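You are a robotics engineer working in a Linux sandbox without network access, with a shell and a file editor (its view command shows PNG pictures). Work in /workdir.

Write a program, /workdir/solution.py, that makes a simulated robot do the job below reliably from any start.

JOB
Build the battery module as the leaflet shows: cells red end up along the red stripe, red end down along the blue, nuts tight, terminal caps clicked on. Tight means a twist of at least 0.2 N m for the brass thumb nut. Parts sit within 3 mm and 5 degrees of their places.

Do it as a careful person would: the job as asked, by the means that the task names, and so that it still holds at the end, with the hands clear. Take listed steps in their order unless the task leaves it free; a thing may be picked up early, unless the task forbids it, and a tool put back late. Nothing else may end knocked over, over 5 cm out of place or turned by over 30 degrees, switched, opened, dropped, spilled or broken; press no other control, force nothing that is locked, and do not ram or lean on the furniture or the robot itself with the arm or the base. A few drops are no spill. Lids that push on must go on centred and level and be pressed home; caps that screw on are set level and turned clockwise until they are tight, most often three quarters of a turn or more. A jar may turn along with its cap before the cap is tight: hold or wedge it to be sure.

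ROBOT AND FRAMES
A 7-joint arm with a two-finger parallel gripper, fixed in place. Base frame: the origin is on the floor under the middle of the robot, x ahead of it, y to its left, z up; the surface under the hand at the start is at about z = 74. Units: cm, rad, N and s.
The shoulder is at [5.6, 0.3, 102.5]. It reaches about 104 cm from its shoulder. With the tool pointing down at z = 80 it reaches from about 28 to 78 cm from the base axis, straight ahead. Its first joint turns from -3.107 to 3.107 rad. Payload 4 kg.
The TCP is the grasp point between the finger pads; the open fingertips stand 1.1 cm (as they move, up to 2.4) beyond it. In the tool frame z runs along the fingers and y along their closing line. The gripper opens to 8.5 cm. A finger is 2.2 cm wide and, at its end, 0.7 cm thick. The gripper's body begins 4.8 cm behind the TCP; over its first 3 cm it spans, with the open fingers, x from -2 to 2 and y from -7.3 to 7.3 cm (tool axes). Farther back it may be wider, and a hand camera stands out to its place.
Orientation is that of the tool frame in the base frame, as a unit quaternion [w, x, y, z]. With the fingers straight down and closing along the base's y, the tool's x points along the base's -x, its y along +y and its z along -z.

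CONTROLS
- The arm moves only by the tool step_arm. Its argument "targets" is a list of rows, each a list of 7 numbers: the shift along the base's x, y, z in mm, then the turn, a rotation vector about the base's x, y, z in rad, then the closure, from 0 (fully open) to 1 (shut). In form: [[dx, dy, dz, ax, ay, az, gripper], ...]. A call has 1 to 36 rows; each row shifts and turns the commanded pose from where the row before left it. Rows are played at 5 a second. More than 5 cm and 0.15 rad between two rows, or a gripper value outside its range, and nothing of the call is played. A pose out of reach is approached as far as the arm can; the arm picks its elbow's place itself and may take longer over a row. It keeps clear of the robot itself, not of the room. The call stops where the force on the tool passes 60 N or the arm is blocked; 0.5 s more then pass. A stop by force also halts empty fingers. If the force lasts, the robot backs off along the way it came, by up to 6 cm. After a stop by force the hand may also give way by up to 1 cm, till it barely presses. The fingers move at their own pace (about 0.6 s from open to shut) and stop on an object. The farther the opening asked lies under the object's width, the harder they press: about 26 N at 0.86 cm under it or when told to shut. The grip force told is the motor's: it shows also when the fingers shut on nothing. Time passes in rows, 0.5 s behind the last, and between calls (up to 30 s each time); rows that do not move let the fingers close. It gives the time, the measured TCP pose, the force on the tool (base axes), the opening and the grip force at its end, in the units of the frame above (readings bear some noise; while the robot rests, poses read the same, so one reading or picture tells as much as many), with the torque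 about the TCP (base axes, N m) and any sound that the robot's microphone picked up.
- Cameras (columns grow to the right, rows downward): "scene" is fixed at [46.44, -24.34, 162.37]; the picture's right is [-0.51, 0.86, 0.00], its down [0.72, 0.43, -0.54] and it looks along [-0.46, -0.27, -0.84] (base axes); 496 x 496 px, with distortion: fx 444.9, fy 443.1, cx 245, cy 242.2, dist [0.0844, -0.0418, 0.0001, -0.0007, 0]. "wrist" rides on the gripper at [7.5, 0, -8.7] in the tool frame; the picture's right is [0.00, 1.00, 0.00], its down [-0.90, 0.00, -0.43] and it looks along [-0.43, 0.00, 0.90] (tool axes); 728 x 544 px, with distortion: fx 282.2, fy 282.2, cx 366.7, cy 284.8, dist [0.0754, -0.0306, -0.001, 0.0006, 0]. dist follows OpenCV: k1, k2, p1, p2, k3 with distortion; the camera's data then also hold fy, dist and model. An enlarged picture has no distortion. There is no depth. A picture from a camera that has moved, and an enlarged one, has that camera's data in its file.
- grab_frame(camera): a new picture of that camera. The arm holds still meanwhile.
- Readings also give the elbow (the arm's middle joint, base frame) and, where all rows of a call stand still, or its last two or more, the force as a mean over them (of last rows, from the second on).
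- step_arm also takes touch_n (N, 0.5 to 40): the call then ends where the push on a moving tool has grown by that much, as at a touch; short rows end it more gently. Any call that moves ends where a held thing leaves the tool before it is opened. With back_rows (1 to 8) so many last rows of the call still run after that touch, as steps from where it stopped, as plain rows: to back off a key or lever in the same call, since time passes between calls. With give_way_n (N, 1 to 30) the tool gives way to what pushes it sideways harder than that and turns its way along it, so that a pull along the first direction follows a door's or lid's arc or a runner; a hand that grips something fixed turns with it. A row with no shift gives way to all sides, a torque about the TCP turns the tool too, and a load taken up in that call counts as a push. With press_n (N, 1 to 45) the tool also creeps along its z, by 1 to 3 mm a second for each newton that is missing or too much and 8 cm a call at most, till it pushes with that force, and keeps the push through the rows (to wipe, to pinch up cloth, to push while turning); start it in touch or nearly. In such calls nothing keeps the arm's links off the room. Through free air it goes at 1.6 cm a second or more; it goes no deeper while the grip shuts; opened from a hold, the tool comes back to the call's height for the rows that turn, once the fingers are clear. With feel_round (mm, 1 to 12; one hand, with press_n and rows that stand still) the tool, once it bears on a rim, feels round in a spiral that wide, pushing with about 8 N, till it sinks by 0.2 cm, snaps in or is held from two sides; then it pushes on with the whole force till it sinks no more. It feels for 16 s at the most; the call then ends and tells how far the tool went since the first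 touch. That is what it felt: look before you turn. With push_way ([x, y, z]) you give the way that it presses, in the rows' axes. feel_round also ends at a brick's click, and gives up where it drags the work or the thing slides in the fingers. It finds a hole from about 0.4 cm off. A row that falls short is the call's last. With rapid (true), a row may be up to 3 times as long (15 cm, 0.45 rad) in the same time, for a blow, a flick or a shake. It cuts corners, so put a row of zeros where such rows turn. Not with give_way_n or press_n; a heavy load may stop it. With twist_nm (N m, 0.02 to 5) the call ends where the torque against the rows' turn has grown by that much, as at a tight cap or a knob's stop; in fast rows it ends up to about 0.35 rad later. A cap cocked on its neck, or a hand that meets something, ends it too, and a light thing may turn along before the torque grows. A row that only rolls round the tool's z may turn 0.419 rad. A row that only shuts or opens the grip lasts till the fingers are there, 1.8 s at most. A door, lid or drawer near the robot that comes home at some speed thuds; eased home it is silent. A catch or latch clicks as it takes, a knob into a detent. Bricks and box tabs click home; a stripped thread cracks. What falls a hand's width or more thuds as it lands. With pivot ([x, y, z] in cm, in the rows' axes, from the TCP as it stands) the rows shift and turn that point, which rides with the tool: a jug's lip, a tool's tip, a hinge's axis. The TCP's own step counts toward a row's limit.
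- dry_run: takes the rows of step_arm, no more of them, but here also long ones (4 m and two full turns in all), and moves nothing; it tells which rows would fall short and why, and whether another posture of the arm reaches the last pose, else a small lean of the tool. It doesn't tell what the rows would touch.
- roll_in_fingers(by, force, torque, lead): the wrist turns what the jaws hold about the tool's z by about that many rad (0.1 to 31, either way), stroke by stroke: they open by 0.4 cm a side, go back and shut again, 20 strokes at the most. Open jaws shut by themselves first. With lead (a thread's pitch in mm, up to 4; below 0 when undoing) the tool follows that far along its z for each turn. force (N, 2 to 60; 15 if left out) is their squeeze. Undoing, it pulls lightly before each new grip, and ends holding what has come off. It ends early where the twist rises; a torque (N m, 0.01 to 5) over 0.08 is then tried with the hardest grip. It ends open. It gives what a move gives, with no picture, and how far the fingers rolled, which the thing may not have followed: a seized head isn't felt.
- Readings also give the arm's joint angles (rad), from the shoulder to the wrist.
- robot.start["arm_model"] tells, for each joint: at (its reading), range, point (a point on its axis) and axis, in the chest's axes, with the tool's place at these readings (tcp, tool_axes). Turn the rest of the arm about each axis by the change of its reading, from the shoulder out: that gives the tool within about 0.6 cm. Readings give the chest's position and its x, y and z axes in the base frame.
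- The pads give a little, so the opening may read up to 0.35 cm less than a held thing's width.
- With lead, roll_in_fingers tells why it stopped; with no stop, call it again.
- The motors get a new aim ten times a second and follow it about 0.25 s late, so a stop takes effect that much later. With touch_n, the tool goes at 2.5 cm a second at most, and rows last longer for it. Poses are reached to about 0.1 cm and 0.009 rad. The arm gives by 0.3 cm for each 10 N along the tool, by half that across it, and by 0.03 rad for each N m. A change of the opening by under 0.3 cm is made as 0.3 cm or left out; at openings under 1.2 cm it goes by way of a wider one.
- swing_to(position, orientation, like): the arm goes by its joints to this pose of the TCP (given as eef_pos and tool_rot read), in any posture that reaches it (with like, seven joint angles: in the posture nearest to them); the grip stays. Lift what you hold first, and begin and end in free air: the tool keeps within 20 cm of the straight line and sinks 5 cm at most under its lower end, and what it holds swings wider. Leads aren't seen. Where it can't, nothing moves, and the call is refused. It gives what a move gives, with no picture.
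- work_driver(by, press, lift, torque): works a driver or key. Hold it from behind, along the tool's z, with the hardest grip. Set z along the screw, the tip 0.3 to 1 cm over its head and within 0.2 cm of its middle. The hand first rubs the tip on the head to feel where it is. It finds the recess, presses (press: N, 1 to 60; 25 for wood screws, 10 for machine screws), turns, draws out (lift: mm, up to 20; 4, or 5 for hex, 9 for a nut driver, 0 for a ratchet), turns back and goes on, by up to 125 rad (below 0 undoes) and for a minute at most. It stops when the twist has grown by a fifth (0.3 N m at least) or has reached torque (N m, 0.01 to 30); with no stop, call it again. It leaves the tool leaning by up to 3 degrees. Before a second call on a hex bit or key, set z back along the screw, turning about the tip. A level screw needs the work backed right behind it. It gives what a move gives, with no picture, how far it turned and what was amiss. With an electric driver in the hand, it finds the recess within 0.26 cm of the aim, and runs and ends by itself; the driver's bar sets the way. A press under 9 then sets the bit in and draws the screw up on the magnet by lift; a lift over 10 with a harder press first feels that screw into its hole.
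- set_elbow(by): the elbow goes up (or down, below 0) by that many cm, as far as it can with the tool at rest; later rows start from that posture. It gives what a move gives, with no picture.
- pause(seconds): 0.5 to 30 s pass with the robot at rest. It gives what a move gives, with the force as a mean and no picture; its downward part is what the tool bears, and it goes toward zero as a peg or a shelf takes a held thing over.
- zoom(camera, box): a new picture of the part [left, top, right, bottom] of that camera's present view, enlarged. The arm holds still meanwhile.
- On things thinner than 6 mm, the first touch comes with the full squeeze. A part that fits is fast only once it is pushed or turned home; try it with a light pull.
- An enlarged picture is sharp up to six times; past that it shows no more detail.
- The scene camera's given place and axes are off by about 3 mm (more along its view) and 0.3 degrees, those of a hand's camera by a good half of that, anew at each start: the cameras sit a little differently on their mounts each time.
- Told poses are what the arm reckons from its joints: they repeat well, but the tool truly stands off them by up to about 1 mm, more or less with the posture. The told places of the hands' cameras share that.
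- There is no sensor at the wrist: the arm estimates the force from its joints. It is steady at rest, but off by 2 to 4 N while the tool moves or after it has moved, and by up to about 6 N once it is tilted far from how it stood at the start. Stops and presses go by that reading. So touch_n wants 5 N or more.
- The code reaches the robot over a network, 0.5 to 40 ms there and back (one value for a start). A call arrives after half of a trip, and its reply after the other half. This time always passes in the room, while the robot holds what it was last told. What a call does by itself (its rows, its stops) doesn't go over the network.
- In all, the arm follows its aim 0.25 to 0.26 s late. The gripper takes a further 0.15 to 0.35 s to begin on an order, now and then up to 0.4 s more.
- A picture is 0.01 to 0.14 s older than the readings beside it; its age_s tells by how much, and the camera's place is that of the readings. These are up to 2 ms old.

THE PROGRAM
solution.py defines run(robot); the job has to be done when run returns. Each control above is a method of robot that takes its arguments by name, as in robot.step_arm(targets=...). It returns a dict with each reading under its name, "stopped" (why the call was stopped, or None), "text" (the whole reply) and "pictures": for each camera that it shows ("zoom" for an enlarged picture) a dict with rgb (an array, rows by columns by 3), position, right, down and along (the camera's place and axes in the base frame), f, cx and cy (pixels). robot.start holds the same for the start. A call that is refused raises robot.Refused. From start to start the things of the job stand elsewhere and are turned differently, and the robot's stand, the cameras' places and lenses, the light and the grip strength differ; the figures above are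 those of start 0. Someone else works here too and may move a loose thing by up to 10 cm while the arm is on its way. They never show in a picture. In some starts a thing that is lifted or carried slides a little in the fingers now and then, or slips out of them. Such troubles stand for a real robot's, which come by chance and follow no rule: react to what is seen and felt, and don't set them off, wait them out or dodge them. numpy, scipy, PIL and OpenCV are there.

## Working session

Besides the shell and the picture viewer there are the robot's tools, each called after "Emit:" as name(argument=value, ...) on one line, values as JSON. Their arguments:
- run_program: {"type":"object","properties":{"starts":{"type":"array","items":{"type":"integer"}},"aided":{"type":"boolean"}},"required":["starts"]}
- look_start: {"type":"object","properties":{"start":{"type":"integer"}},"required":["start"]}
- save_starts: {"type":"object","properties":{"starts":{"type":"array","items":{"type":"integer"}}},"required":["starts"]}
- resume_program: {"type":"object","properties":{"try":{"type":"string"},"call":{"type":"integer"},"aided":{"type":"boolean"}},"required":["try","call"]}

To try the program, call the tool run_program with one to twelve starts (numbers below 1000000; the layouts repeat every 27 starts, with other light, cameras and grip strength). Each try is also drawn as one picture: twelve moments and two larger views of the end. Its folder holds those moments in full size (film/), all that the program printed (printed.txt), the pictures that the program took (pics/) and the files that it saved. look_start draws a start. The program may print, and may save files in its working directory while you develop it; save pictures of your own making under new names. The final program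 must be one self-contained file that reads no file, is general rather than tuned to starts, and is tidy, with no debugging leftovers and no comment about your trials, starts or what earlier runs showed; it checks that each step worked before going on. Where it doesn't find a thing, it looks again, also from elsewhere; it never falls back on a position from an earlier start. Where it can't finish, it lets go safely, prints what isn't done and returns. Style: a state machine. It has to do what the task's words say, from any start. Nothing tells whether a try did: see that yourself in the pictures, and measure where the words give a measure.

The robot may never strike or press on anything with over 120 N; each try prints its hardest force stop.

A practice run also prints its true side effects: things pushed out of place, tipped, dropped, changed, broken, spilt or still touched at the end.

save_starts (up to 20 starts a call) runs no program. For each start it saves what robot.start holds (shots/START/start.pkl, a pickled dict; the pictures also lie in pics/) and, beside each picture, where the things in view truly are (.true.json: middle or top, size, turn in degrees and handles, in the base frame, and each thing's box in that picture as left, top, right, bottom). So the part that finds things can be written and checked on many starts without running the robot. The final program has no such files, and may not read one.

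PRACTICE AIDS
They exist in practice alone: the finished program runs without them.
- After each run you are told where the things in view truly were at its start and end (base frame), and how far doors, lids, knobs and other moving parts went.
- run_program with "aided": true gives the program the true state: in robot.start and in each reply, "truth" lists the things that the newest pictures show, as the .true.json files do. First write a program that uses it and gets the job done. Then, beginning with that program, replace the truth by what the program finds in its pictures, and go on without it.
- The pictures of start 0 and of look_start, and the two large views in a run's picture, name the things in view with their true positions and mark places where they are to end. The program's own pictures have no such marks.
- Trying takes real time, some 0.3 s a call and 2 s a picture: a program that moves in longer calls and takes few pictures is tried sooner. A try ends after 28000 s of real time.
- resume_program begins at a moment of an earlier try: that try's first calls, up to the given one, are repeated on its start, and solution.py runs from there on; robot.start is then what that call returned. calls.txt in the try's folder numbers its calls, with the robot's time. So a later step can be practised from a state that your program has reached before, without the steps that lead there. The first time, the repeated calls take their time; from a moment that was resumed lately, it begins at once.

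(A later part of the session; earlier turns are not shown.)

View /workdir/out/m.png

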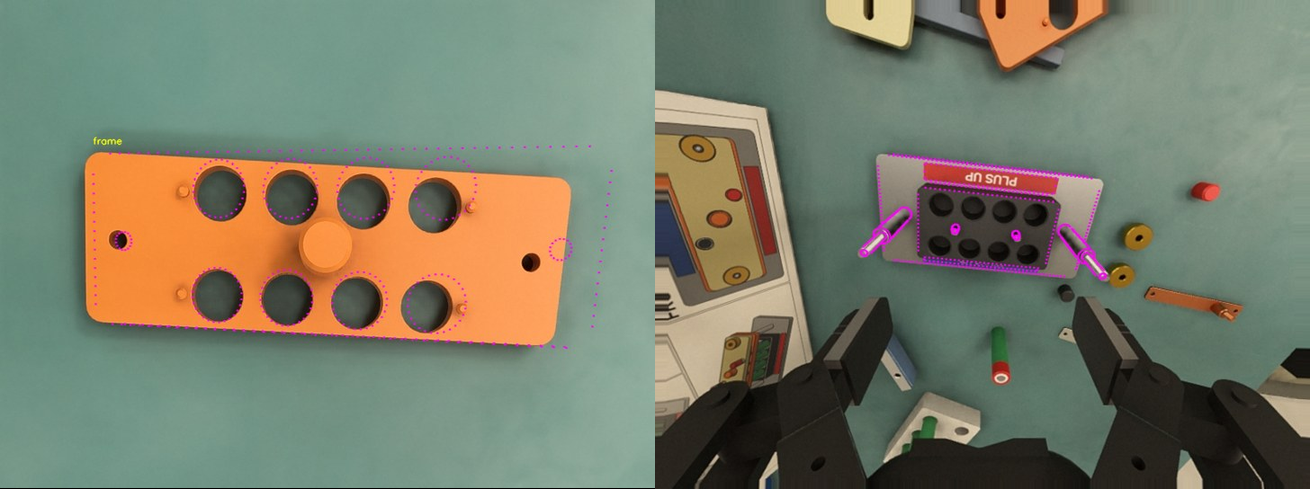

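```bash
cd /workdir && cat dev/t_pins.py; grep -H "pinpoint.* bar " runs/0[123]*/log.txt | grep -E "z\[ *-?[01]\.[0-9]* +-?[01]\.[0-9]* +-?0\.([0-4][0-9]*)? *\]" | cut -c6-170 | awk -F/ '{c[$1]++; if(c[$1]<=2) print}'
```

```text
"""t_pins.py OUT run:n:name ... : pinpoint again on logged close-ups (parallel)"""
import sys; sys.path.insert(0,'/workdir/dev')
from lib import *; import replay as R
from multiprocessing import Pool
S=load()
def one(a):
    r,n,name=a.split(':'); name=name.replace('_',' '); run='/workdir/runs/'+(r if '_' in r else '019_start'+r)
    v,w,s=R.view(S,run,int(n)); th=[t for t in w.things if t.name==name and not t.sure][0]; t0=time.process_time(); old=list(w.things); w.pinpoint(v,th)
    new=[t for t in w.things if t not in old]
    txt=f'{a} {time.process_time()-t0:.0f}s '+(' '.join(f'{t.middle.round(1)} z{t.pose[:3,2].round(2)} x{t.pose[:3,0].round(2)} askew {t.askew} m {t.merit:.2f} sup {t.showing:.2f}' for t in new) or 'MIRAGE')
    im=overlay(S,v,[('',t.kind.shape,t.pose) for t in new]); 
    c=v.project(new[0].middle if new else th.middle); h=int(np.clip(1.5*v.focal*max(th.kind.radius if name!='cell' else 3.3,1.3)/S.distance(v.eye,th.middle),110,min(v.height,v.width)//2)); x,y=int(np.clip(c[0],h,v.width-h)),int(np.clip(c[1],h,v.height-h))
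    im=cv2.resize(im[y-h:y+h,x-h:x+h],(290,290),interpolation=cv2.INTER_AREA); cv2.putText(im,a,(3,13),0,.45,(255,255,0),1,cv2.LINE_AA)
    return txt,im
o=Pool(2).map(one,sys.argv[1:],1); ims=[x[1] for x in o]
for t,_ in o: print(t)
while len(ims)%5: ims.append(ims[0]*0)
cv2.imwrite('/workdir/out/m.png',np.vstack([np.hstack(ims[i:i+5]) for i in range(0,len(ims),5)])[...,::-1])
019_start55/log.txt:[282 490s]    pinpoint 282 5.9s bar ['[70.22 -4.11 75.36] askew True z[ 0.95 -0.2  -0.23] x[-0.22 -0.97 -0.09] merit 1.62 sup 0.55']
019_start55/log.txt:[293 518s]    pinpoint 293 6.0s bar ['[70.68 -3.74 74.78] askew True z[-0.98  0.21 -0.01] x[ 0.21  0.98 -0.02] merit 1.67 sup 0.56']
019_start56/log.txt:[333 578s]    pinpoint 333 6.6s bar ['[ 29.49 -43.92  74.83] askew True z[-0.11  0.99 -0.04] x[ 0.99  0.11 -0.  ] merit 1.97 sup 0.65']
019_start56/log.txt:[424 891s]    pinpoint 424 4.9s bar ['[ 25.08 -44.19  74.93] askew True z[ 0.07 -0.99  0.15] x[ 1.    0.07 -0.03] merit 1.31 sup 0.49']
034_start419/log.txt:[305 585s]    pinpoint 305 6.9s bar ['[ 64.09 -15.82  75.16] askew True z[ 0.11 -0.97 -0.2 ] x[-0.99 -0.11  0.  ] merit 1.90 sup 0.64']
034_start419/log.txt:[320 624s]    pinpoint 320 9.7s bar ['[ 64.14 -15.9   74.8 ] askew True z[ 0.1  -0.98 -0.15] x[-0.99 -0.1  -0.  ] merit 2.07 sup 0.75']
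034_start420/log.txt:[279 517s]    pinpoint 279 8.8s bar ['[ 40.71 -48.84  74.72] askew True z[0.72 0.7  0.01] x[ 0.7  -0.72  0.  ] merit 2.12 sup 0.79']
```

```bash
cd /workdir && ls src dev && wc -l src/* && grep -n "confirm" src/*
```

```text
dev:
basic.py
build.py
colplot.py
colstat.py
geofit.py
lib.py
ll.sh
mock.py
replay.py
t_base.py
t_cal.py
t_cast.py
t_cast2.py
t_cast3.py
t_cell.py
t_cellr.py
t_chain.py
t_col.py
t_drag.py
t_ledge.py
t_miss.py
t_nut.py
t_pin.py
t_pins.py
t_plan.py
t_rake.py
t_site.py
t_snap.py
t_start.py
t_stray.py
t_survey.py
t_var.py
t_warm.py
t_warm2.py
t_wb.py
tail.py

src:
10_core.py
20_shapes.py
30_vision.py
40_world.py
50_arm.py
60_plan.py
70_job.py
   235 src/10_core.py
   363 src/20_shapes.py
   403 src/30_vision.py
   418 src/40_world.py
   229 src/50_arm.py
   497 src/60_plan.py
   736 src/70_job.py
  2881 total
src/40_world.py:251:    def confirm(self, view, thing):
src/40_world.py:361:            there = self.confirm(view, thing)
src/70_job.py:241:            if not self.world.confirm(self.eye.wide(), base):
```

```bash
cd /workdir && cat src/70_job*
```

```text
# ---------------------------------------------------------------- the leaflet's steps

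@dataclass(frozen=True)
class Step:
    label: str
    name: str
    place: tuple            # of the middle of the part's underside, in the base's frame
    entry: float            # how far above its seat the part first meets the module
    yaw: float = 0.0
    red_up: bool = True
    copper: bool = False
    tightens: bool = False  # the nut is on its post already
    onward: float = 0.0     # the way along the base's x in which the row of cells grows

    def seats(self, thing):
        """The poses, in the base's frame, in which the part is rightly seated."""
        span = thing.kind.span
        yaws = YAWS if not span else [self.yaw] if self.name == 'bar' else [0, np.pi]
        return [at(*self.place, yaw) @ (UPRIGHT if self.red_up else RED_END_DOWN) for yaw in yaws]

    def preference(self, tool):
        """Extra cost of a tool pose in the base's frame."""
        if self.name == 'nut':
            return np.inf if tool[2, 2] > -0.9995 else 0.5 * (1 - tool[0, 0] * np.sign(self.place[0]))
        if self.name in ('frame', 'bar'):
            return 0.6 * abs(tool[0, 0])
        return 3.0 * abs(tool[0, 1]) + 0.8 * (1 - self.onward * tool[0, 0]) if self.name == 'cell' else 0.0


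def leaflet_steps(base):
    """The steps in the leaflet's order.

    Both nuts are run down before either is tightened: a lone tight nut would tip the clamp plate.
    """
    outward = np.sign(base[:2, 0] @ (base[:2, 3] - SHOULDER[:2])) or 1
    row = list(enumerate((x * outward for x in (-3.9, -1.3, 1.3, 3.9)), 1))
    return [Step('cooling plate', 'cooler', (0, 0, 3.6), 0.9),
            *(Step(f'cell {n} on the blue side', 'cell', (x, 1.8, 1.5), 2.1, red_up=False, onward=outward)
              for n, x in row),
            *(Step(f'cell {n} on the red side', 'cell', (x, -1.8, 1.5), 2.1, onward=outward) for n, x in row),
            Step('upper frame', 'frame', (0, 0, 7.0), 3.0),
            Step('copper bus bar', 'bar', (0, 1.8, 8.0), 0.2, yaw=np.pi, copper=True),
            Step('nickel bus bar', 'bar', (0, -1.8, 8.0), 0.2),
            Step('clamp plate', 'clamp', (0, 0, 8.3), 2.3),
            Step('first nut', 'nut', (POST_X, 0, 9.1), 0.9),
            Step('second nut', 'nut', (-POST_X, 0, 9.1), 0.9),
            Step('tightening of the second nut', 'nut', (-POST_X, 0, 9.05), 0.9, tightens=True),
            Step('tightening of the first nut', 'nut', (POST_X, 0, 9.05), 0.9, tightens=True),
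            Step('red cap', 'red cap', (2.6, -1.8, 9.55), 1.0),
            Step('black cap', 'black cap', (-2.6, 1.8, 9.55), 1.0)]


# ---------------------------------------------------------------- the state machine

COPPER_WARMTH = 0.35
NUT_TWISTS = (0.32, 0.32, 0.32, 0.28, 0.28, 0.25, 0.25, 0.25)       # N m; a weak grip slips at the higher ones
RUN_DOWN = 27.0             # turn that takes a nut from the start of its thread to just above the plate
PATIENCE = 200              # states that one step may take; a setback counts as ten


class Job:
    """Each state is a method that returns the next state."""

    def __init__(self, robot):
        self.robot = robot
        self.arm = Arm(robot)
        self.eye = Eye(robot, self.arm)
        self.world = World()
        self.planner = Planner(self.world, self.arm)
        scene = View(robot.start['pictures']['scene'])
        self.world.ground.update(scene, Solids())
        self.bearing = bearing_of(scene.on_plane(scene.centre[None], TABLE)[0])
        self.reset()

    def reset(self):
        self.steps = leaflet_steps(np.eye(4))
        self.ready = False          # the base stands well and the camera is calibrated
        self.plan = None
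        self.in_hand = None         # pose of the held part in the tool's frame
        self.site = None            # pose of the module as seen from where the hand is
        self.fumbles = 0            # tries in a row at taking a part
        self.misses = 0             # tries at seating the held part
        self.lookouts = iter(())    # poses from which a stray part is yet to be sought
        self.patience = PATIENCE

    def run(self):
        state = self.survey
        while state:
            self.patience -= 1
            try:
                state = state() if self.patience > 0 else self.give_up()
            except Exception as setback:
                print(f'Setback in {state.__name__}: {setback}')
                self.patience -= 10
                self.planner.shunned.append(self.arm.pose)
                state = self.recover

    @property
    def step(self):
        return self.steps[0]

    @property
    def base(self):
        if not self.world.one('base'):
            raise Setback('the base is not where it was')
        return self.world.one('base')

    # ---- moving and looking

    def carry_along(self):
        if self.world.held:
            self.world.held.pose = self.arm.pose @ self.in_hand

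    def load(self):
        """Points on the held part, in the tool's frame."""
        return carry(self.in_hand, self.world.held.kind.shape.skin) if self.world.held else np.zeros((0, 3))

    def travel(self, goal):
        opening = max(self.arm.opening, FULL_OPENING * (1 - self.arm.closure))
        self.arm.follow(self.planner.way(self.arm.aim, goal, opening, self.load()))
        self.carry_along()

    def rise(self, height=SAFE_HEIGHT):
        """Goes straight up until the fingers and their load are at this height above the table."""
        arm = self.arm
        lowest = carry(arm.aim, np.vstack([*finger_solids(arm.opening).hulls(), self.load()]))[:, 2].min()
        if lowest < TABLE + height:
            arm.follow([within_reach(T) for T in line(arm.aim, shifted(arm.aim, UP * (TABLE + height - lowest)))])
        self.carry_along()

    def withdraw(self, height=SAFE_HEIGHT):
        """Takes the empty hand up, opens it and looks down."""
        self.rise(height)
        if self.arm.wound:
            self.arm.unwind()
        self.arm.grip(FULL_OPENING)
        return self.look()

    def look(self):
        view = self.eye.wide()
        self.world.update(view)
        return view

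    def look_from(self, tool):
        self.arm.ask_opening(FULL_OPENING)
        self.travel(tool)
        return self.look()

    def above(self, tool):
        """The pose over a tool pose in which the open hand is clear of everything."""
        above = within_reach(shifted(tool, UP * max(5.0, TABLE + 10.8 - tool[2, 3])))
        while hand_room(above, FULL_OPENING, self.world.solids()) < 0.7 and above[2, 3] < TABLE + 25:
            above = within_reach(shifted(above, UP))
        return above

    def look_from_above(self, tool):
        """Takes a picture from above a tool pose, unless the hand is there already. Tells whether it did."""
        above = self.above(tool)
        if distance(above[:3, 3], self.arm.pose[:3, 3]) < 2.5 and lean_between(above, self.arm.pose) < 0.4:
            return False
        self.look_from(above)
        return True

    def overviews(self):
        """Poses from which the table is seen, the likeliest first."""
        for reach, tilt, height, turns in ((44, 0.45, 34, (-0.33, 0.33)), (32, 0.2, 30, (0.3, -0.3)),
                                           (58, 0.4, 28, (-0.4, 0, 0.4)), (44, 0.4, 34, (0.8, -0.8, -1.3, 1.3))):
            for bearing in np.clip(self.bearing + np.array(turns), -3.0, 3.0):
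                tool = pose(polar(reach, bearing, TABLE + height), pointing_down(bearing, tilt))
                if self.planner.overhang(tool) < 5:
                    yield tool

    def search(self, found, most=None):
        """Looks from one place after another until found() holds."""
        for tool in itertools.islice(self.overviews(), most):
            if found():
                break
            self.look_from(tool)
        return found()

    def locate_module(self, view):
        """Measures the module from where the hand is, since the arm's reckoning is a little off in each posture.

        Tells whether the picture, as far as it shows the module, agrees with the result.
        """
        base = self.base
        for slack in (0.08, 0.25):
            sigma = np.array([slack, slack, 0.04, 0.001, 0.001, slack / 16])
            fit = fit_edges(view, self.world.shape_of(base), base.pose, sigma, self.world.surroundings(base))
            if fit.support > 0.45:
                self.site = fit.pose
                return True
        self.site = base.pose
        return fit.share < 0.1

    # ---- getting ready

    def survey(self):
        self.arm.grip(FULL_OPENING)
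        self.arm.swing(wrap(self.bearing - 0.33))
        self.search(lambda: not any(self.world.missing(name) for name in KINDS), most=4)
        if not self.search(lambda: self.world.one('base')):
            raise Setback('the base was not found')
        self.bearing = bearing_of(self.base.middle)
        return self.choose

    def move_base(self):
        """Slides the base to where the hand can stand upright over all of it. Parts in its way are moved first."""
        base, arm = self.base, self.arm
        site = self.planner.new_site(base)
        if site is None:
            self.look_from(self.planner.vantage(base.skin[::20], but=[base]))
            raise Setback('there is no free place for the base')
        grip, goal, self.planner.track, blockers = site
        if blockers:
            self.plan = next(filter(None, map(self.plan_for, blockers)), None)
            if self.plan is None:
                raise Setback('the way of the base cannot be cleared')
            return self.approach
        if self.look_from_above(grip.tool):
            return self.choose
        self.reach_down(grip.tool, grip.opening, 1.5)
        self.squeeze(grip)
        try:
            arm.play([T @ inverse(grip.in_hand) for T in line(base.pose, goal, 0.8)])
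            reached = arm.pose @ grip.in_hand
            base.pose, base.sharpness = at(*reached[:2, 3], TABLE, yaw_of(reached)), 0.0
        finally:
            arm.grip(grip.opening)
        self.withdraw()
        return self.choose

    def calibrate(self):
        """Finds how the camera truly sits, from three views of the base."""
        base, views = self.base, []
        for turned in (-1.3, 0.0, 1.3):
            yaw = bearing_of(base.middle) + turned
            self.travel(within_reach(pose(base.pose[:3, 3] + UP * 15.5, pointing_down(yaw))))
            if not self.world.confirm(self.eye.wide(), base):
                raise Setback('the base is not where it was')
            views.append(self.eye.close_up(np.vstack(base.solids.hulls())))
        for _ in range(2):
            fits = [fit_edges(view, base.kind.shape, base.pose, np.array([0.25, 0.25, 0.15, 0.004, 0.004, 0.02]),
                              self.world.surroundings(base)) for view in views]
            if min(fit.support for fit in fits) < 0.5:
                raise Setback('the base was not seen well')
            correction, T = calibrate(views, fits)
            base.pose = at(*T[:2, 3], TABLE, yaw_of(T))
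        self.eye.correction = correction
        for thing in self.world.things:
            thing.sharpness = 0.0
        self.steps, self.ready, self.planner.track = leaflet_steps(base.pose), True, Solids()
        return self.choose

    # ---- parts that have gone astray

    def lose(self, name, *hints):
        """Begins a search for a part that may lie anywhere and in any attitude, likeliest near the hints."""
        self.world.lose(name, hints)
        self.lookouts = self.hiding_places(hints)

    def hiding_places(self, hints):
        """Poses that look at the hints, over the whole table, and then in between the larger things."""
        for hint in hints[:1] * 2:
            yield self.planner.vantage(circle(*hint[:2, 3], TABLE + 1, 6.0, 12))
        yield from itertools.islice(self.overviews(), 2)
        shelters = [thing for name in ('base', 'tray', 'rack') for thing in self.world.all(name)]
        for thing in sorted(shelters, key=lambda thing: distance(thing.middle, (hints or [self.arm.pose])[0][:3, 3])):
            for _ in range(4):
                yield self.planner.vantage(thing.skin[::20], but=self.world.things)

    def examine(self):
        """Looks closely at a part whose attitude is in doubt."""
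        doubted = self.world.unsure()[0]
        self.look_from(self.planner.vantage(doubted.skin[::len(doubted.skin) // 40], but=[doubted]))
        for thing in self.world.unsure():
            if distance(thing.middle, doubted.middle) < 3:
                self.world.pinpoint(self.eye.close_up(np.vstack(thing.solids.hulls(1.0))), thing)
        return self.choose

    # ---- choosing a part and a grip

    def suitable(self):
        """The loose parts that could serve the present step."""
        things = self.world.all(self.step.name)
        if self.step.copper:
            coppery = [bar for bar in things if any(warmth > COPPER_WARMTH for warmth in bar.warmths)]
            return sorted(coppery, key=lambda bar: np.median(bar.warmths))[-1:]
        return things

    def turning(self, thing):
        """By how many quarter turns a part is off the attitude that the step needs; -1 for one that is askew."""
        return -1 if thing.askew else 1 - round(thing.pose[2, 2]) * (1 if self.step.red_up else -1)

    def plan_for(self, thing):
        """What to do next with this part: mount it, turn it, bring it nearer or take it out of the way."""
        planner, step, base = self.planner, self.step, self.base

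        def mounting():
            plan = planner.mount(thing, step, base)
            return plan.cost if plan else np.inf

        if not self.ready or thing not in self.suitable():
            standing = not thing.askew and abs(thing.pose[2, 2]) > 0.9
            return (standing and planner.relocate(thing, upright_grips(thing))) or planner.righting(thing, True)
        if self.turning(thing) == 0:
            plan = planner.mount(thing, step, base) or planner.relocate(thing, upright_grips(thing), mounting)
            if plan or thing.kind.span:
                return plan
        return planner.righting(thing, step.red_up, mounting)

    def best_plan(self):
        """The easiest plan for a part that is askew, else for one of those that need least turning."""
        things = sorted(self.suitable(), key=lambda thing: -self.world.solids(but=[thing]).gap(thing.middle + UP, 8.0))
        for turning in (-1, 0, 1, 2):
            plans = (self.plan_for(thing) for thing in things if self.turning(thing) == turning)
            plans = list(itertools.islice(filter(None, plans), 1 if turning else 3))
            if plans:
                return min(plans, key=lambda plan: plan.cost)
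        return None

    def choose(self):
        world = self.world
        if not self.steps:
            return self.finish
        if not self.search(lambda: world.one('base')):
            raise Setback('the base was not found')
< truncated lines 330-432 >
            arm.grip(grip.opening)
            raise Setback(f'the fingers closed to {opening} cm, not on the part')

    def approach(self):
        """Looks at the part from where the hand is to come down, and plans anew until that place holds good."""
        planned, grip = self.plan.thing, self.plan.grip
        if not self.look_from_above(shifted(grip.tool, 4.5 * (grip.way - UP))):
            return self.take
        alike = self.world.all(planned.name)
        thing = min(alike, key=lambda thing: distance(thing.middle, planned.middle), default=None)
        if thing is None or distance(thing.middle, planned.middle) > 3 or not thing.sure:
            return self.choose
        self.plan = self.plan_for(thing)
        return self.approach if self.plan else self.choose

    def lift(self, thing, grip):
        """Lifts the gripped part. One that is askew may be caught under something, and is lifted by touch."""
        arm = self.arm
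        off_centre = carry(inverse(arm.pose) @ thing.pose, grip.centre) - carry(grip.in_hand, grip.centre)
        self.in_hand, self.misses = shifted(grip.in_hand, off_centre * (1, 0, 1)), 0
        self.world.drop([thing])
        self.world.held = thing
        if not thing.askew:
            arm.go(shifted(arm.aim, UP * grip.lift), pace=1.5)
        elif arm.feel(shifted(arm.aim, grip.way * grip.lift), 14):
            self.world.things.append(self.let_go(grip.opening - grip.width))
            raise Setback('the part is caught')

    def take(self):
        thing, grip, arm = self.plan.thing, self.plan.grip, self.arm
        self.fumbles += 1
        try:
            self.reach_down(grip.tool, grip.opening, min(grip.lift + 1.0, 4.5), grip.way)
            self.centre_on(thing, grip)
            self.squeeze(grip)
            self.lift(thing, grip)
        except Setback:
            if not self.world.held:
                thing.sure = False
                self.lose(thing.name, thing.pose)
            arm.play(line(arm.aim, shifted(arm.aim, grip.way * 4.5)))
            raise
        self.fumbles = 0
        return self.bring if self.plan.mounts else self.set_down

    def measure_held(self, view):
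        """Measures how the part sits in the fingers: as before, slid or turned. Tells whether it was seen."""
        held, tool, grip = self.world.held, self.arm.pose, self.plan.grip
        self.carry_along()
        ahead = unit(np.cross(tool[:3, 1], -UP))
        axes = np.column_stack([ahead, tool[:3, 1], np.cross(ahead, tool[:3, 1])])
        pivot, blockers = carry(held.pose, grip.centre), self.world.solids(but=[held])
        spin = float(HOLDS[held.name].is_round and held.kind.span > 0)
        lean = 0.02 if held.kind.radius > 2 or held.name == 'cell' else 0.002

        def fitted(slide, pitch, *sigma):
            start = shifted(nudged(held.pose, (0, 0, 0, 0, pitch, 0), pivot, axes)[0], slide)
            return fit_edges(view, held.kind.shape, start, np.array(sigma), blockers, pivot=pivot + slide, axes=axes)

        fit = fitted(0, 0, 0.012, 0.04, 0.3, lean / 2, lean, 0.004 + 0.03 * spin)
        slides = [(0, 0), (0.9 * axes[:, 2], 0), (-0.9 * tool[:3, :3] @ grip.tool[2, :3], 0)]
        for slide, pitch in slides + [(0, pitch) for pitch in (0.3, -0.3, 0.6, -0.6, 0.9, -0.9)]:
            loose = fitted(slide, pitch, 0.3, 0.05, 0.4, 2 * lean, 0.12, 0.004 + 0.1 * spin)
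            fit = loose if loose.support > max(0.42, fit.support) + (0.08 if lean > 0.01 else 0.15) else fit
            if fit.support > 0.55:
                break
        if fit.support < 0.4:
            return False
        held.pose, self.in_hand = fit.pose, inverse(tool) @ fit.pose
        return True

    def let_go(self, play):
        self.arm.grip(self.plan.grip.width + play)
        held, self.world.held = self.world.held, None
        return held

    def set_down(self):
        """Puts the held part down on the table, by touch."""
        goal, arm, held = self.plan.goal, self.arm, self.world.held
        self.travel(within_reach(shifted(goal, UP * 4.5) @ inverse(self.in_hand)))
        view = self.eye.wide()
        seen = self.measure_held(view)
        self.world.update(view)
        others, tool = self.world.solids(but=[held]), goal @ inverse(self.in_hand)
        if others.gap(carry(goal, held.kind.shape.skin)).min() < 0.5:
            raise Setback('the free place is taken')
        if not np.isfinite(strain(tool, STRETCH + 0.5)) or hand_room(shifted(tool, UP / 2), arm.opening, others) < 0:
            raise Setback('the part has turned in the fingers')
        if not arm.feel(shifted(tool, UP * 0.9), 9):
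            arm.feel(shifted(tool, -UP * 0.2), 6, pace=0.2)
        as_planned = seen and arm.pose[2, 3] < tool[2, 3] + 0.5 and not held.askew and not self.misses
        self.world.things.append(self.let_go(1.0))
        held.pose, held.sharpness = shifted(goal, UP * (TABLE - carry(goal, held.kind.shape.skin)[:, 2].min())), 0.0
        held.askew = all(abs(rest[2, 2] - goal[2, 2]) > 0.02 for rest in held.kind.rests)
        held.sure = as_planned and not held.askew
        if not held.sure:
            self.lose(held.name, held.pose)
        self.withdraw(8.5)
        return self.choose

    # ---- mounting it

    def over_seat(self, rise=0.0, aside=0.0):
        """The tool pose that holds the part so far above and beside its seat."""
        return self.site @ at(y=aside, z=rise) @ self.plan.goal @ inverse(self.in_hand)

    def height_left(self):
        return self.arm.pose[2, 3] - self.over_seat()[2, 3]

    def check_grip(self, view):
        """Makes sure that the part can still be seated as it sits in the fingers."""
        if not self.measure_held(view):
            raise Setback('the part was not seen in the fingers')
        tool, held = self.over_seat(), self.world.held
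        room = hand_room(tool, self.plan.grip.width + 0.5, self.world.solids(but=[held]))
        askew = held.name == 'nut' and (np.hypot(*self.in_hand[:2, 3]) > 0.16 or tool[2, 2] > -0.9994)
        if askew or room < -0.05 or not np.isfinite(strain(tool, STRETCH + 0.7)):
            raise Setback('the part has shifted in the fingers')

    def bring(self):
        """Carries the part over the module and looks at both."""
        self.site = self.base.pose
        self.travel(within_reach(self.over_seat(max(SAFE_HEIGHT - 0.7 - self.step.place[2], self.step.entry + 1.2))))
        view = self.eye.wide()
        self.check_grip(view)
        self.world.update(view)
        moved = distance(self.site[:3, 3], self.base.pose[:3, 3]) > 1.0
        self.site = self.base.pose
        return self.bring if moved else self.align

    def align(self):
        """Brings the part to just above its seat, by pictures that show both."""
        step, arm, held = self.step, self.arm, self.world.held
        rise = step.entry + 0.55
        aside = 0.2 * np.sign(step.place[1]) if step.name == 'cell' else 0.0
        arm.go(within_reach(self.over_seat(max(rise, self.height_left()), aside)), 0.07)
        if arm.feel(self.over_seat(rise, aside), 9):
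            raise Setback('the part met something above its seat')
        for _ in range(4):
            self.carry_along()
            target = carry(self.site, circle(*step.place[:2], step.place[2] + step.entry, 3.0, 8))
            view = self.eye.close_up(np.vstack(held.solids.hulls(0.6) + [target]))
            self.check_grip(view)
            if not self.locate_module(view):
                raise Setback('the module is not where it was')
            corners = carry(self.in_hand, np.vstack(held.kind.shape.solids.hulls()))
            miss = carry(self.over_seat(rise, aside), corners) - carry(arm.pose, corners)
            if np.linalg.norm(miss[:, :2], axis=1).max() < 0.15:
                arm.go(self.over_seat(rise), 0.04)
                return self.screw if step.name == 'nut' else self.insert
            arm.go(self.over_seat(rise, aside), 0.05)
        raise Setback('the part could not be lined up')

    def insert(self):
        """Lowers the part into its seat, feeling round for it after a miss. A cap is pressed until it snaps on."""
        arm, is_cap = self.arm, 'cap' in self.step.name
        force = 26 + 4 * self.misses if is_cap else 10 + 3 * self.misses
        arm.feel(self.over_seat(-0.03 * force), force, pace=0.2)
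        if self.misses and self.height_left() > self.step.entry - 0.4 and not is_cap:
            arm.feel_round(10)
        if self.height_left() < 0.25 and (not is_cap or arm.snapped):
            return self.release
        self.misses += 1
        arm.go(self.over_seat(self.step.entry + 0.55))
        if self.misses > 2:
            raise Setback('the part does not go in')
        return self.align

    def screw(self):
        """Sets the nut on its post and runs it down to just above the clamp plate."""
        arm, turned = self.arm, 0.0
        arm.feel(self.over_seat(0.35), 6, pace=0.1)
        if self.height_left() > 0.82:
            raise Setback('the nut does not go onto its post')
        self.world.held, nut = None, self.world.held
        while turned < RUN_DOWN - 1:
            turned += arm.roll(RUN_DOWN - turned, force=15)
            if 'shut on nothing' in arm.text:
                self.lose(nut.name, self.site @ self.plan.goal)
                raise Setback('the nut has not taken the thread')
            if arm.reading['stopped']:
                break
        self.world.held = nut
        return self.release

    def release(self):
        part = self.let_go(1.2 if self.step.name == 'nut' else 0.55)
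        part.pose = self.plan.goal
        self.world.mounted.append(part)
        return self.verify

    def mounted_part(self):
        """The part that sits at the present step's place, or None."""
        return next((part for part in self.world.mounted
                     if part.name == self.step.name and distance(part.pose[:2, 3], self.step.place[:2]) < 1), None)

    def tighten(self):
        """Turns a nut that is on its post until the twist has shown twice that it is tight."""
        arm, nut = self.arm, self.mounted_part()

        def tool(site):
            tools = [grip.tool for grip in upright_grips(Thing('nut', site @ nut.pose), tilts=(0,))]
            return min(tools, key=lambda T: self.planner.effort(T, 0) + self.step.preference(inverse(site) @ T))

        self.look_from_above(tool(self.base.pose))
        self.reach_down(shifted(tool(self.base.pose), UP * 1.8), 3.8)
        if not self.locate_module(self.eye.wide()):
            raise Setback('the module is not where it was')
        self.reach_down(shifted(tool(self.site), UP * 0.1), 3.8)
        stops = 0
        for twist in NUT_TWISTS:
            arm.roll(3 if stops else 15, force=30, torque=twist)
            stops += arm.twist_reached(twist) >= min(NUT_TWISTS)
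            if stops == 2:
                nut.pose = at(*self.step.place)
                return self.verify
            if 'shut on nothing' in arm.text:
                break
        self.check_seated(nut)
        raise Setback('the nut did not come tight')

    def in_place(self, view, part, least_support):
        """Whether a picture shows a mounted part on its seat. A nut that is not yet tight may stand a little higher."""
        self.locate_module(view)
        seat, sigma = self.site @ part.pose, np.array([0.03, 0.03, 0.25, 0.01, 0.01, 0.005])
        self.world.mounted.remove(part)
        fit = fit_edges(view, part.kind.shape, seat, sigma, self.world.solids())
        self.world.mounted.append(part)
        proud, loose_nut = fit.pose[2, 3] - seat[2, 3], part.name == 'nut' and not self.step.tightens
        if fit.support < least_support or not -0.35 < proud < (0.6 if loose_nut else 0.35):
            return False
        part.pose = shifted(part.pose, UP * max(proud - 0.15, 0) * loose_nut)
        return True

    def second_look(self, part):
        """An enlarged picture of a mounted part, from a new side."""
        edges = carry(self.base.pose @ part.pose, part.kind.shape.edges[::4, :3])
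        self.travel(self.planner.vantage(edges))
        return self.eye.close_up(np.vstack([edges - 2.0, edges + 2.0]))

    def check_seated(self, part):
        """Checks in a picture, and in doubt in two more, that a mounted part sits in its place."""
        if not (self.in_place(self.withdraw(SAFE_HEIGHT + 1.5), part, 0.4)
                or any(self.in_place(self.second_look(part), part, 0.5) for _ in range(2))):
            self.world.mounted.remove(part)
            self.lose(part.name, self.site @ part.pose)
            if self.step.tightens:
                self.steps.insert(0, replace(self.step, label='nut', tightens=False))
            raise Setback(f'the {self.step.label} is not in its place')

    def verify(self):
        self.check_seated(self.mounted_part())
        self.steps.pop(0)
        self.patience, self.planner.shunned, self.planner.visited = PATIENCE, [], []
        return self.choose

    # ---- troubles and the end

    def holds_part(self):
        """Whether the part is still in the fingers. If it is not, the search for it begins."""
        held, plan = self.world.held, self.plan
        if held and (self.arm.opening < plan.grip.width - 0.5 or 'left the tool' in self.arm.text):
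            self.carry_along()
            self.world.held = None
            fallen = shifted(held.pose, UP * (TABLE - held.skin[:, 2].min()))
            self.lose(held.name, fallen, *([self.base.pose @ plan.goal] if plan.mounts else []))
        return self.world.held is not None

    def recover(self):
        """Gets the hand clear and looks anew. A part that is still held is set aside, to be taken afresh."""
        holding = self.holds_part()
        if self.arm.wound and abs(self.arm.reading['joint angles'][2]) > 1.2:
            self.rise(20)
            self.arm.swing(self.bearing)
        if not holding:
            self.withdraw()
            return self.choose if self.world.things else self.survey
        self.rise()
        grip = replace(self.plan.grip, in_hand=self.in_hand)
        plan = self.planner.setting_aside(self.world.held, grip, self.step.red_up)
        if plan is None:
            raise Setback('there is no place to set the part aside')
        self.plan = plan
        return self.set_down

    def give_up(self):
        """Lets go safely and tells what is left."""
        try:
            if self.holds_part():
                self.recover()()
            self.rise(20)
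        except (Setback, self.robot.Refused):
            self.arm.play(line(self.arm.aim, shifted(self.arm.aim, -UP * 15), 0.5), touch_n=6)
            self.arm.grip(self.arm.opening + 1.0)
            self.arm.play([shifted(self.arm.aim, UP * 12)])
        print('Not done: ' + ', '.join(step.label for step in self.steps))

    def finish(self):
        self.rise(20)
        print('The module is built.')


def run(robot):
    Job(robot).run()
```

```bash
cd /workdir && sed -n 325,435p src/70_job.py
```

```text
        world = self.world
        if not self.steps:
            return self.finish
        if not self.search(lambda: world.one('base')):
            raise Setback('the base was not found')
        if self.mounted_part():
            return self.tighten if self.step.tightens else self.verify
        if world.unsure():
            return self.examine
        lookout = next(self.lookouts, None) if any(map(world.missing, world.astray)) else None
        if lookout is not None:
            self.look_from(lookout)
            return self.choose
        if not self.ready:
            return self.calibrate if self.planner.site_ok(self.base.pose) else self.move_base
        if not self.search(self.suitable):
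            self.lose(self.step.name)
            raise Setback(f'the part for the {self.step.label} was not found')
        return self.choose if world.unsure() else self.choose_grip

    def choose_grip(self):
        self.plan = self.best_plan()
        if self.plan and not (self.plan.thing.askew and self.fumbles >= 3):
            return self.approach
        self.fumbles = 0
        return self.rake if self.step.name == 'clamp' and not self.world.one('clamp').askew else self.make_room

    def make_room(self):
        """Plans to take away the nearest part that may be in the way. Else the wanted one counts as askew."""
        wanted = self.suitable()
        gaps = {other: min(other.solids.gap(thing.skin).min() for thing in wanted)
                for other in self.world.things if other.name in HANDLES and other not in wanted}
        blockers = [other for other in sorted(gaps, key=gaps.get) if gaps[other] < 3.5 or other.askew]
        self.plan = next(filter(None, map(self.plan_for, blockers)), None)
        if self.plan or any(thing.askew for thing in wanted):
            return self.approach if self.plan else self.drag
        min(wanted, key=self.turning).askew = True
        return self.choose_grip

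    def drag(self):
        """Drags a part that cannot be gripped where it lies toward free room."""
        thing, arm = max(self.suitable(), key=lambda thing: thing.askew), self.arm
        dragging = self.planner.dragging(thing)
        if dragging is None:
            thing.sure = False
            raise Setback(f'no grip was found for the {self.step.label}')
        tool, way = dragging
        back = -tool[:3, 2]
        self.travel(self.above(shifted(tool, 4.5 * (back - UP))))
        self.world.drop([thing])
        self.lose(thing.name, shifted(thing.pose, way), thing.pose)
        try:
            self.reach_down(shifted(tool, UP * 0.4), 0.0, way=back)
            arm.feel(shifted(tool, -UP * 0.5), 6, pace=0.2)
            pressed = shifted(arm.aim, -UP * 0.15)
            arm.play(line(pressed, shifted(pressed, way), 0.5))
        finally:
            arm.play(line(arm.aim, shifted(arm.aim, back * 4.5)))
        self.withdraw()
        return self.choose

    def rake(self):
        """Draws the clamp plate along its rest until it is within reach."""
        plate, arm = self.world.one('clamp'), self.arm
        raking = self.planner.raking(plate)
        if raking is None:
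            return self.make_room
        hook, end = raking
        if self.look_from_above(hook):
            return self.choose
        self.reach_down(hook, RAKE_OPENING)
        arm.feel(end, 15)
        way = (arm.pose[:3, 3] - hook[:3, 3]) * (1, 1, 0)
        plate.pose, plate.sharpness = shifted(plate.pose, way - RAKE_GAP * unit(way)), 0.0
        arm.go(shifted(arm.aim, -RAKE_GAP * unit(way)))
        self.withdraw(8.5)
        return self.choose

    # ---- taking a part

    def reach_down(self, tool, opening, clear=4.5, way=UP):
        """Lowers the open fingers to a pose, the last stretch by touch."""
        arm = self.arm
        arm.ask_opening(opening)
        entry = shifted(tool, way * min(clear, arm.aim[2, 3] - tool[2, 3]))
        above = within_reach(shifted(entry, UP * (arm.aim[2, 3] - entry[2, 3])))
        arm.follow([above] * 2 + line(above, entry))
        if arm.feel(tool, 9) and (arm.pose[:3, 3] - tool[:3, 3]) @ way > 0.25:
            raise Setback('the fingers met something on the way down')

    def centre_on(self, thing, grip):
        """Makes sure that the part is between the open fingers, and evens them out."""
        arm, before = self.arm, thing.pose
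        fit = self.world.measure(self.eye.wide(), thing, 0.25, self.world.solids(but=[thing]), either_way=False)
        if fit.share < 0.25:
            return
        if fit.support < 0.4:
            raise Setback('the part is not between the fingers')
        thing.pose = fit.pose
        centred = shifted(grip.tool, (carry(thing.pose, grip.centre) - carry(before, grip.centre)) * (1, 1, 0))
        if distance(arm.pose[:3, 3], centred[:3, 3]) > (0.05 if thing.name == 'nut' else 0.1):
            arm.go(centred, 0.05)

    def squeeze(self, grip):
        arm = self.arm
        arm.grip(grip.width - 1.0)
        if not grip.width - 0.45 < arm.opening < grip.width + 0.2:
            opening = arm.opening
            arm.grip(grip.opening)
            raise Setback(f'the fingers closed to {opening} cm, not on the part')
```

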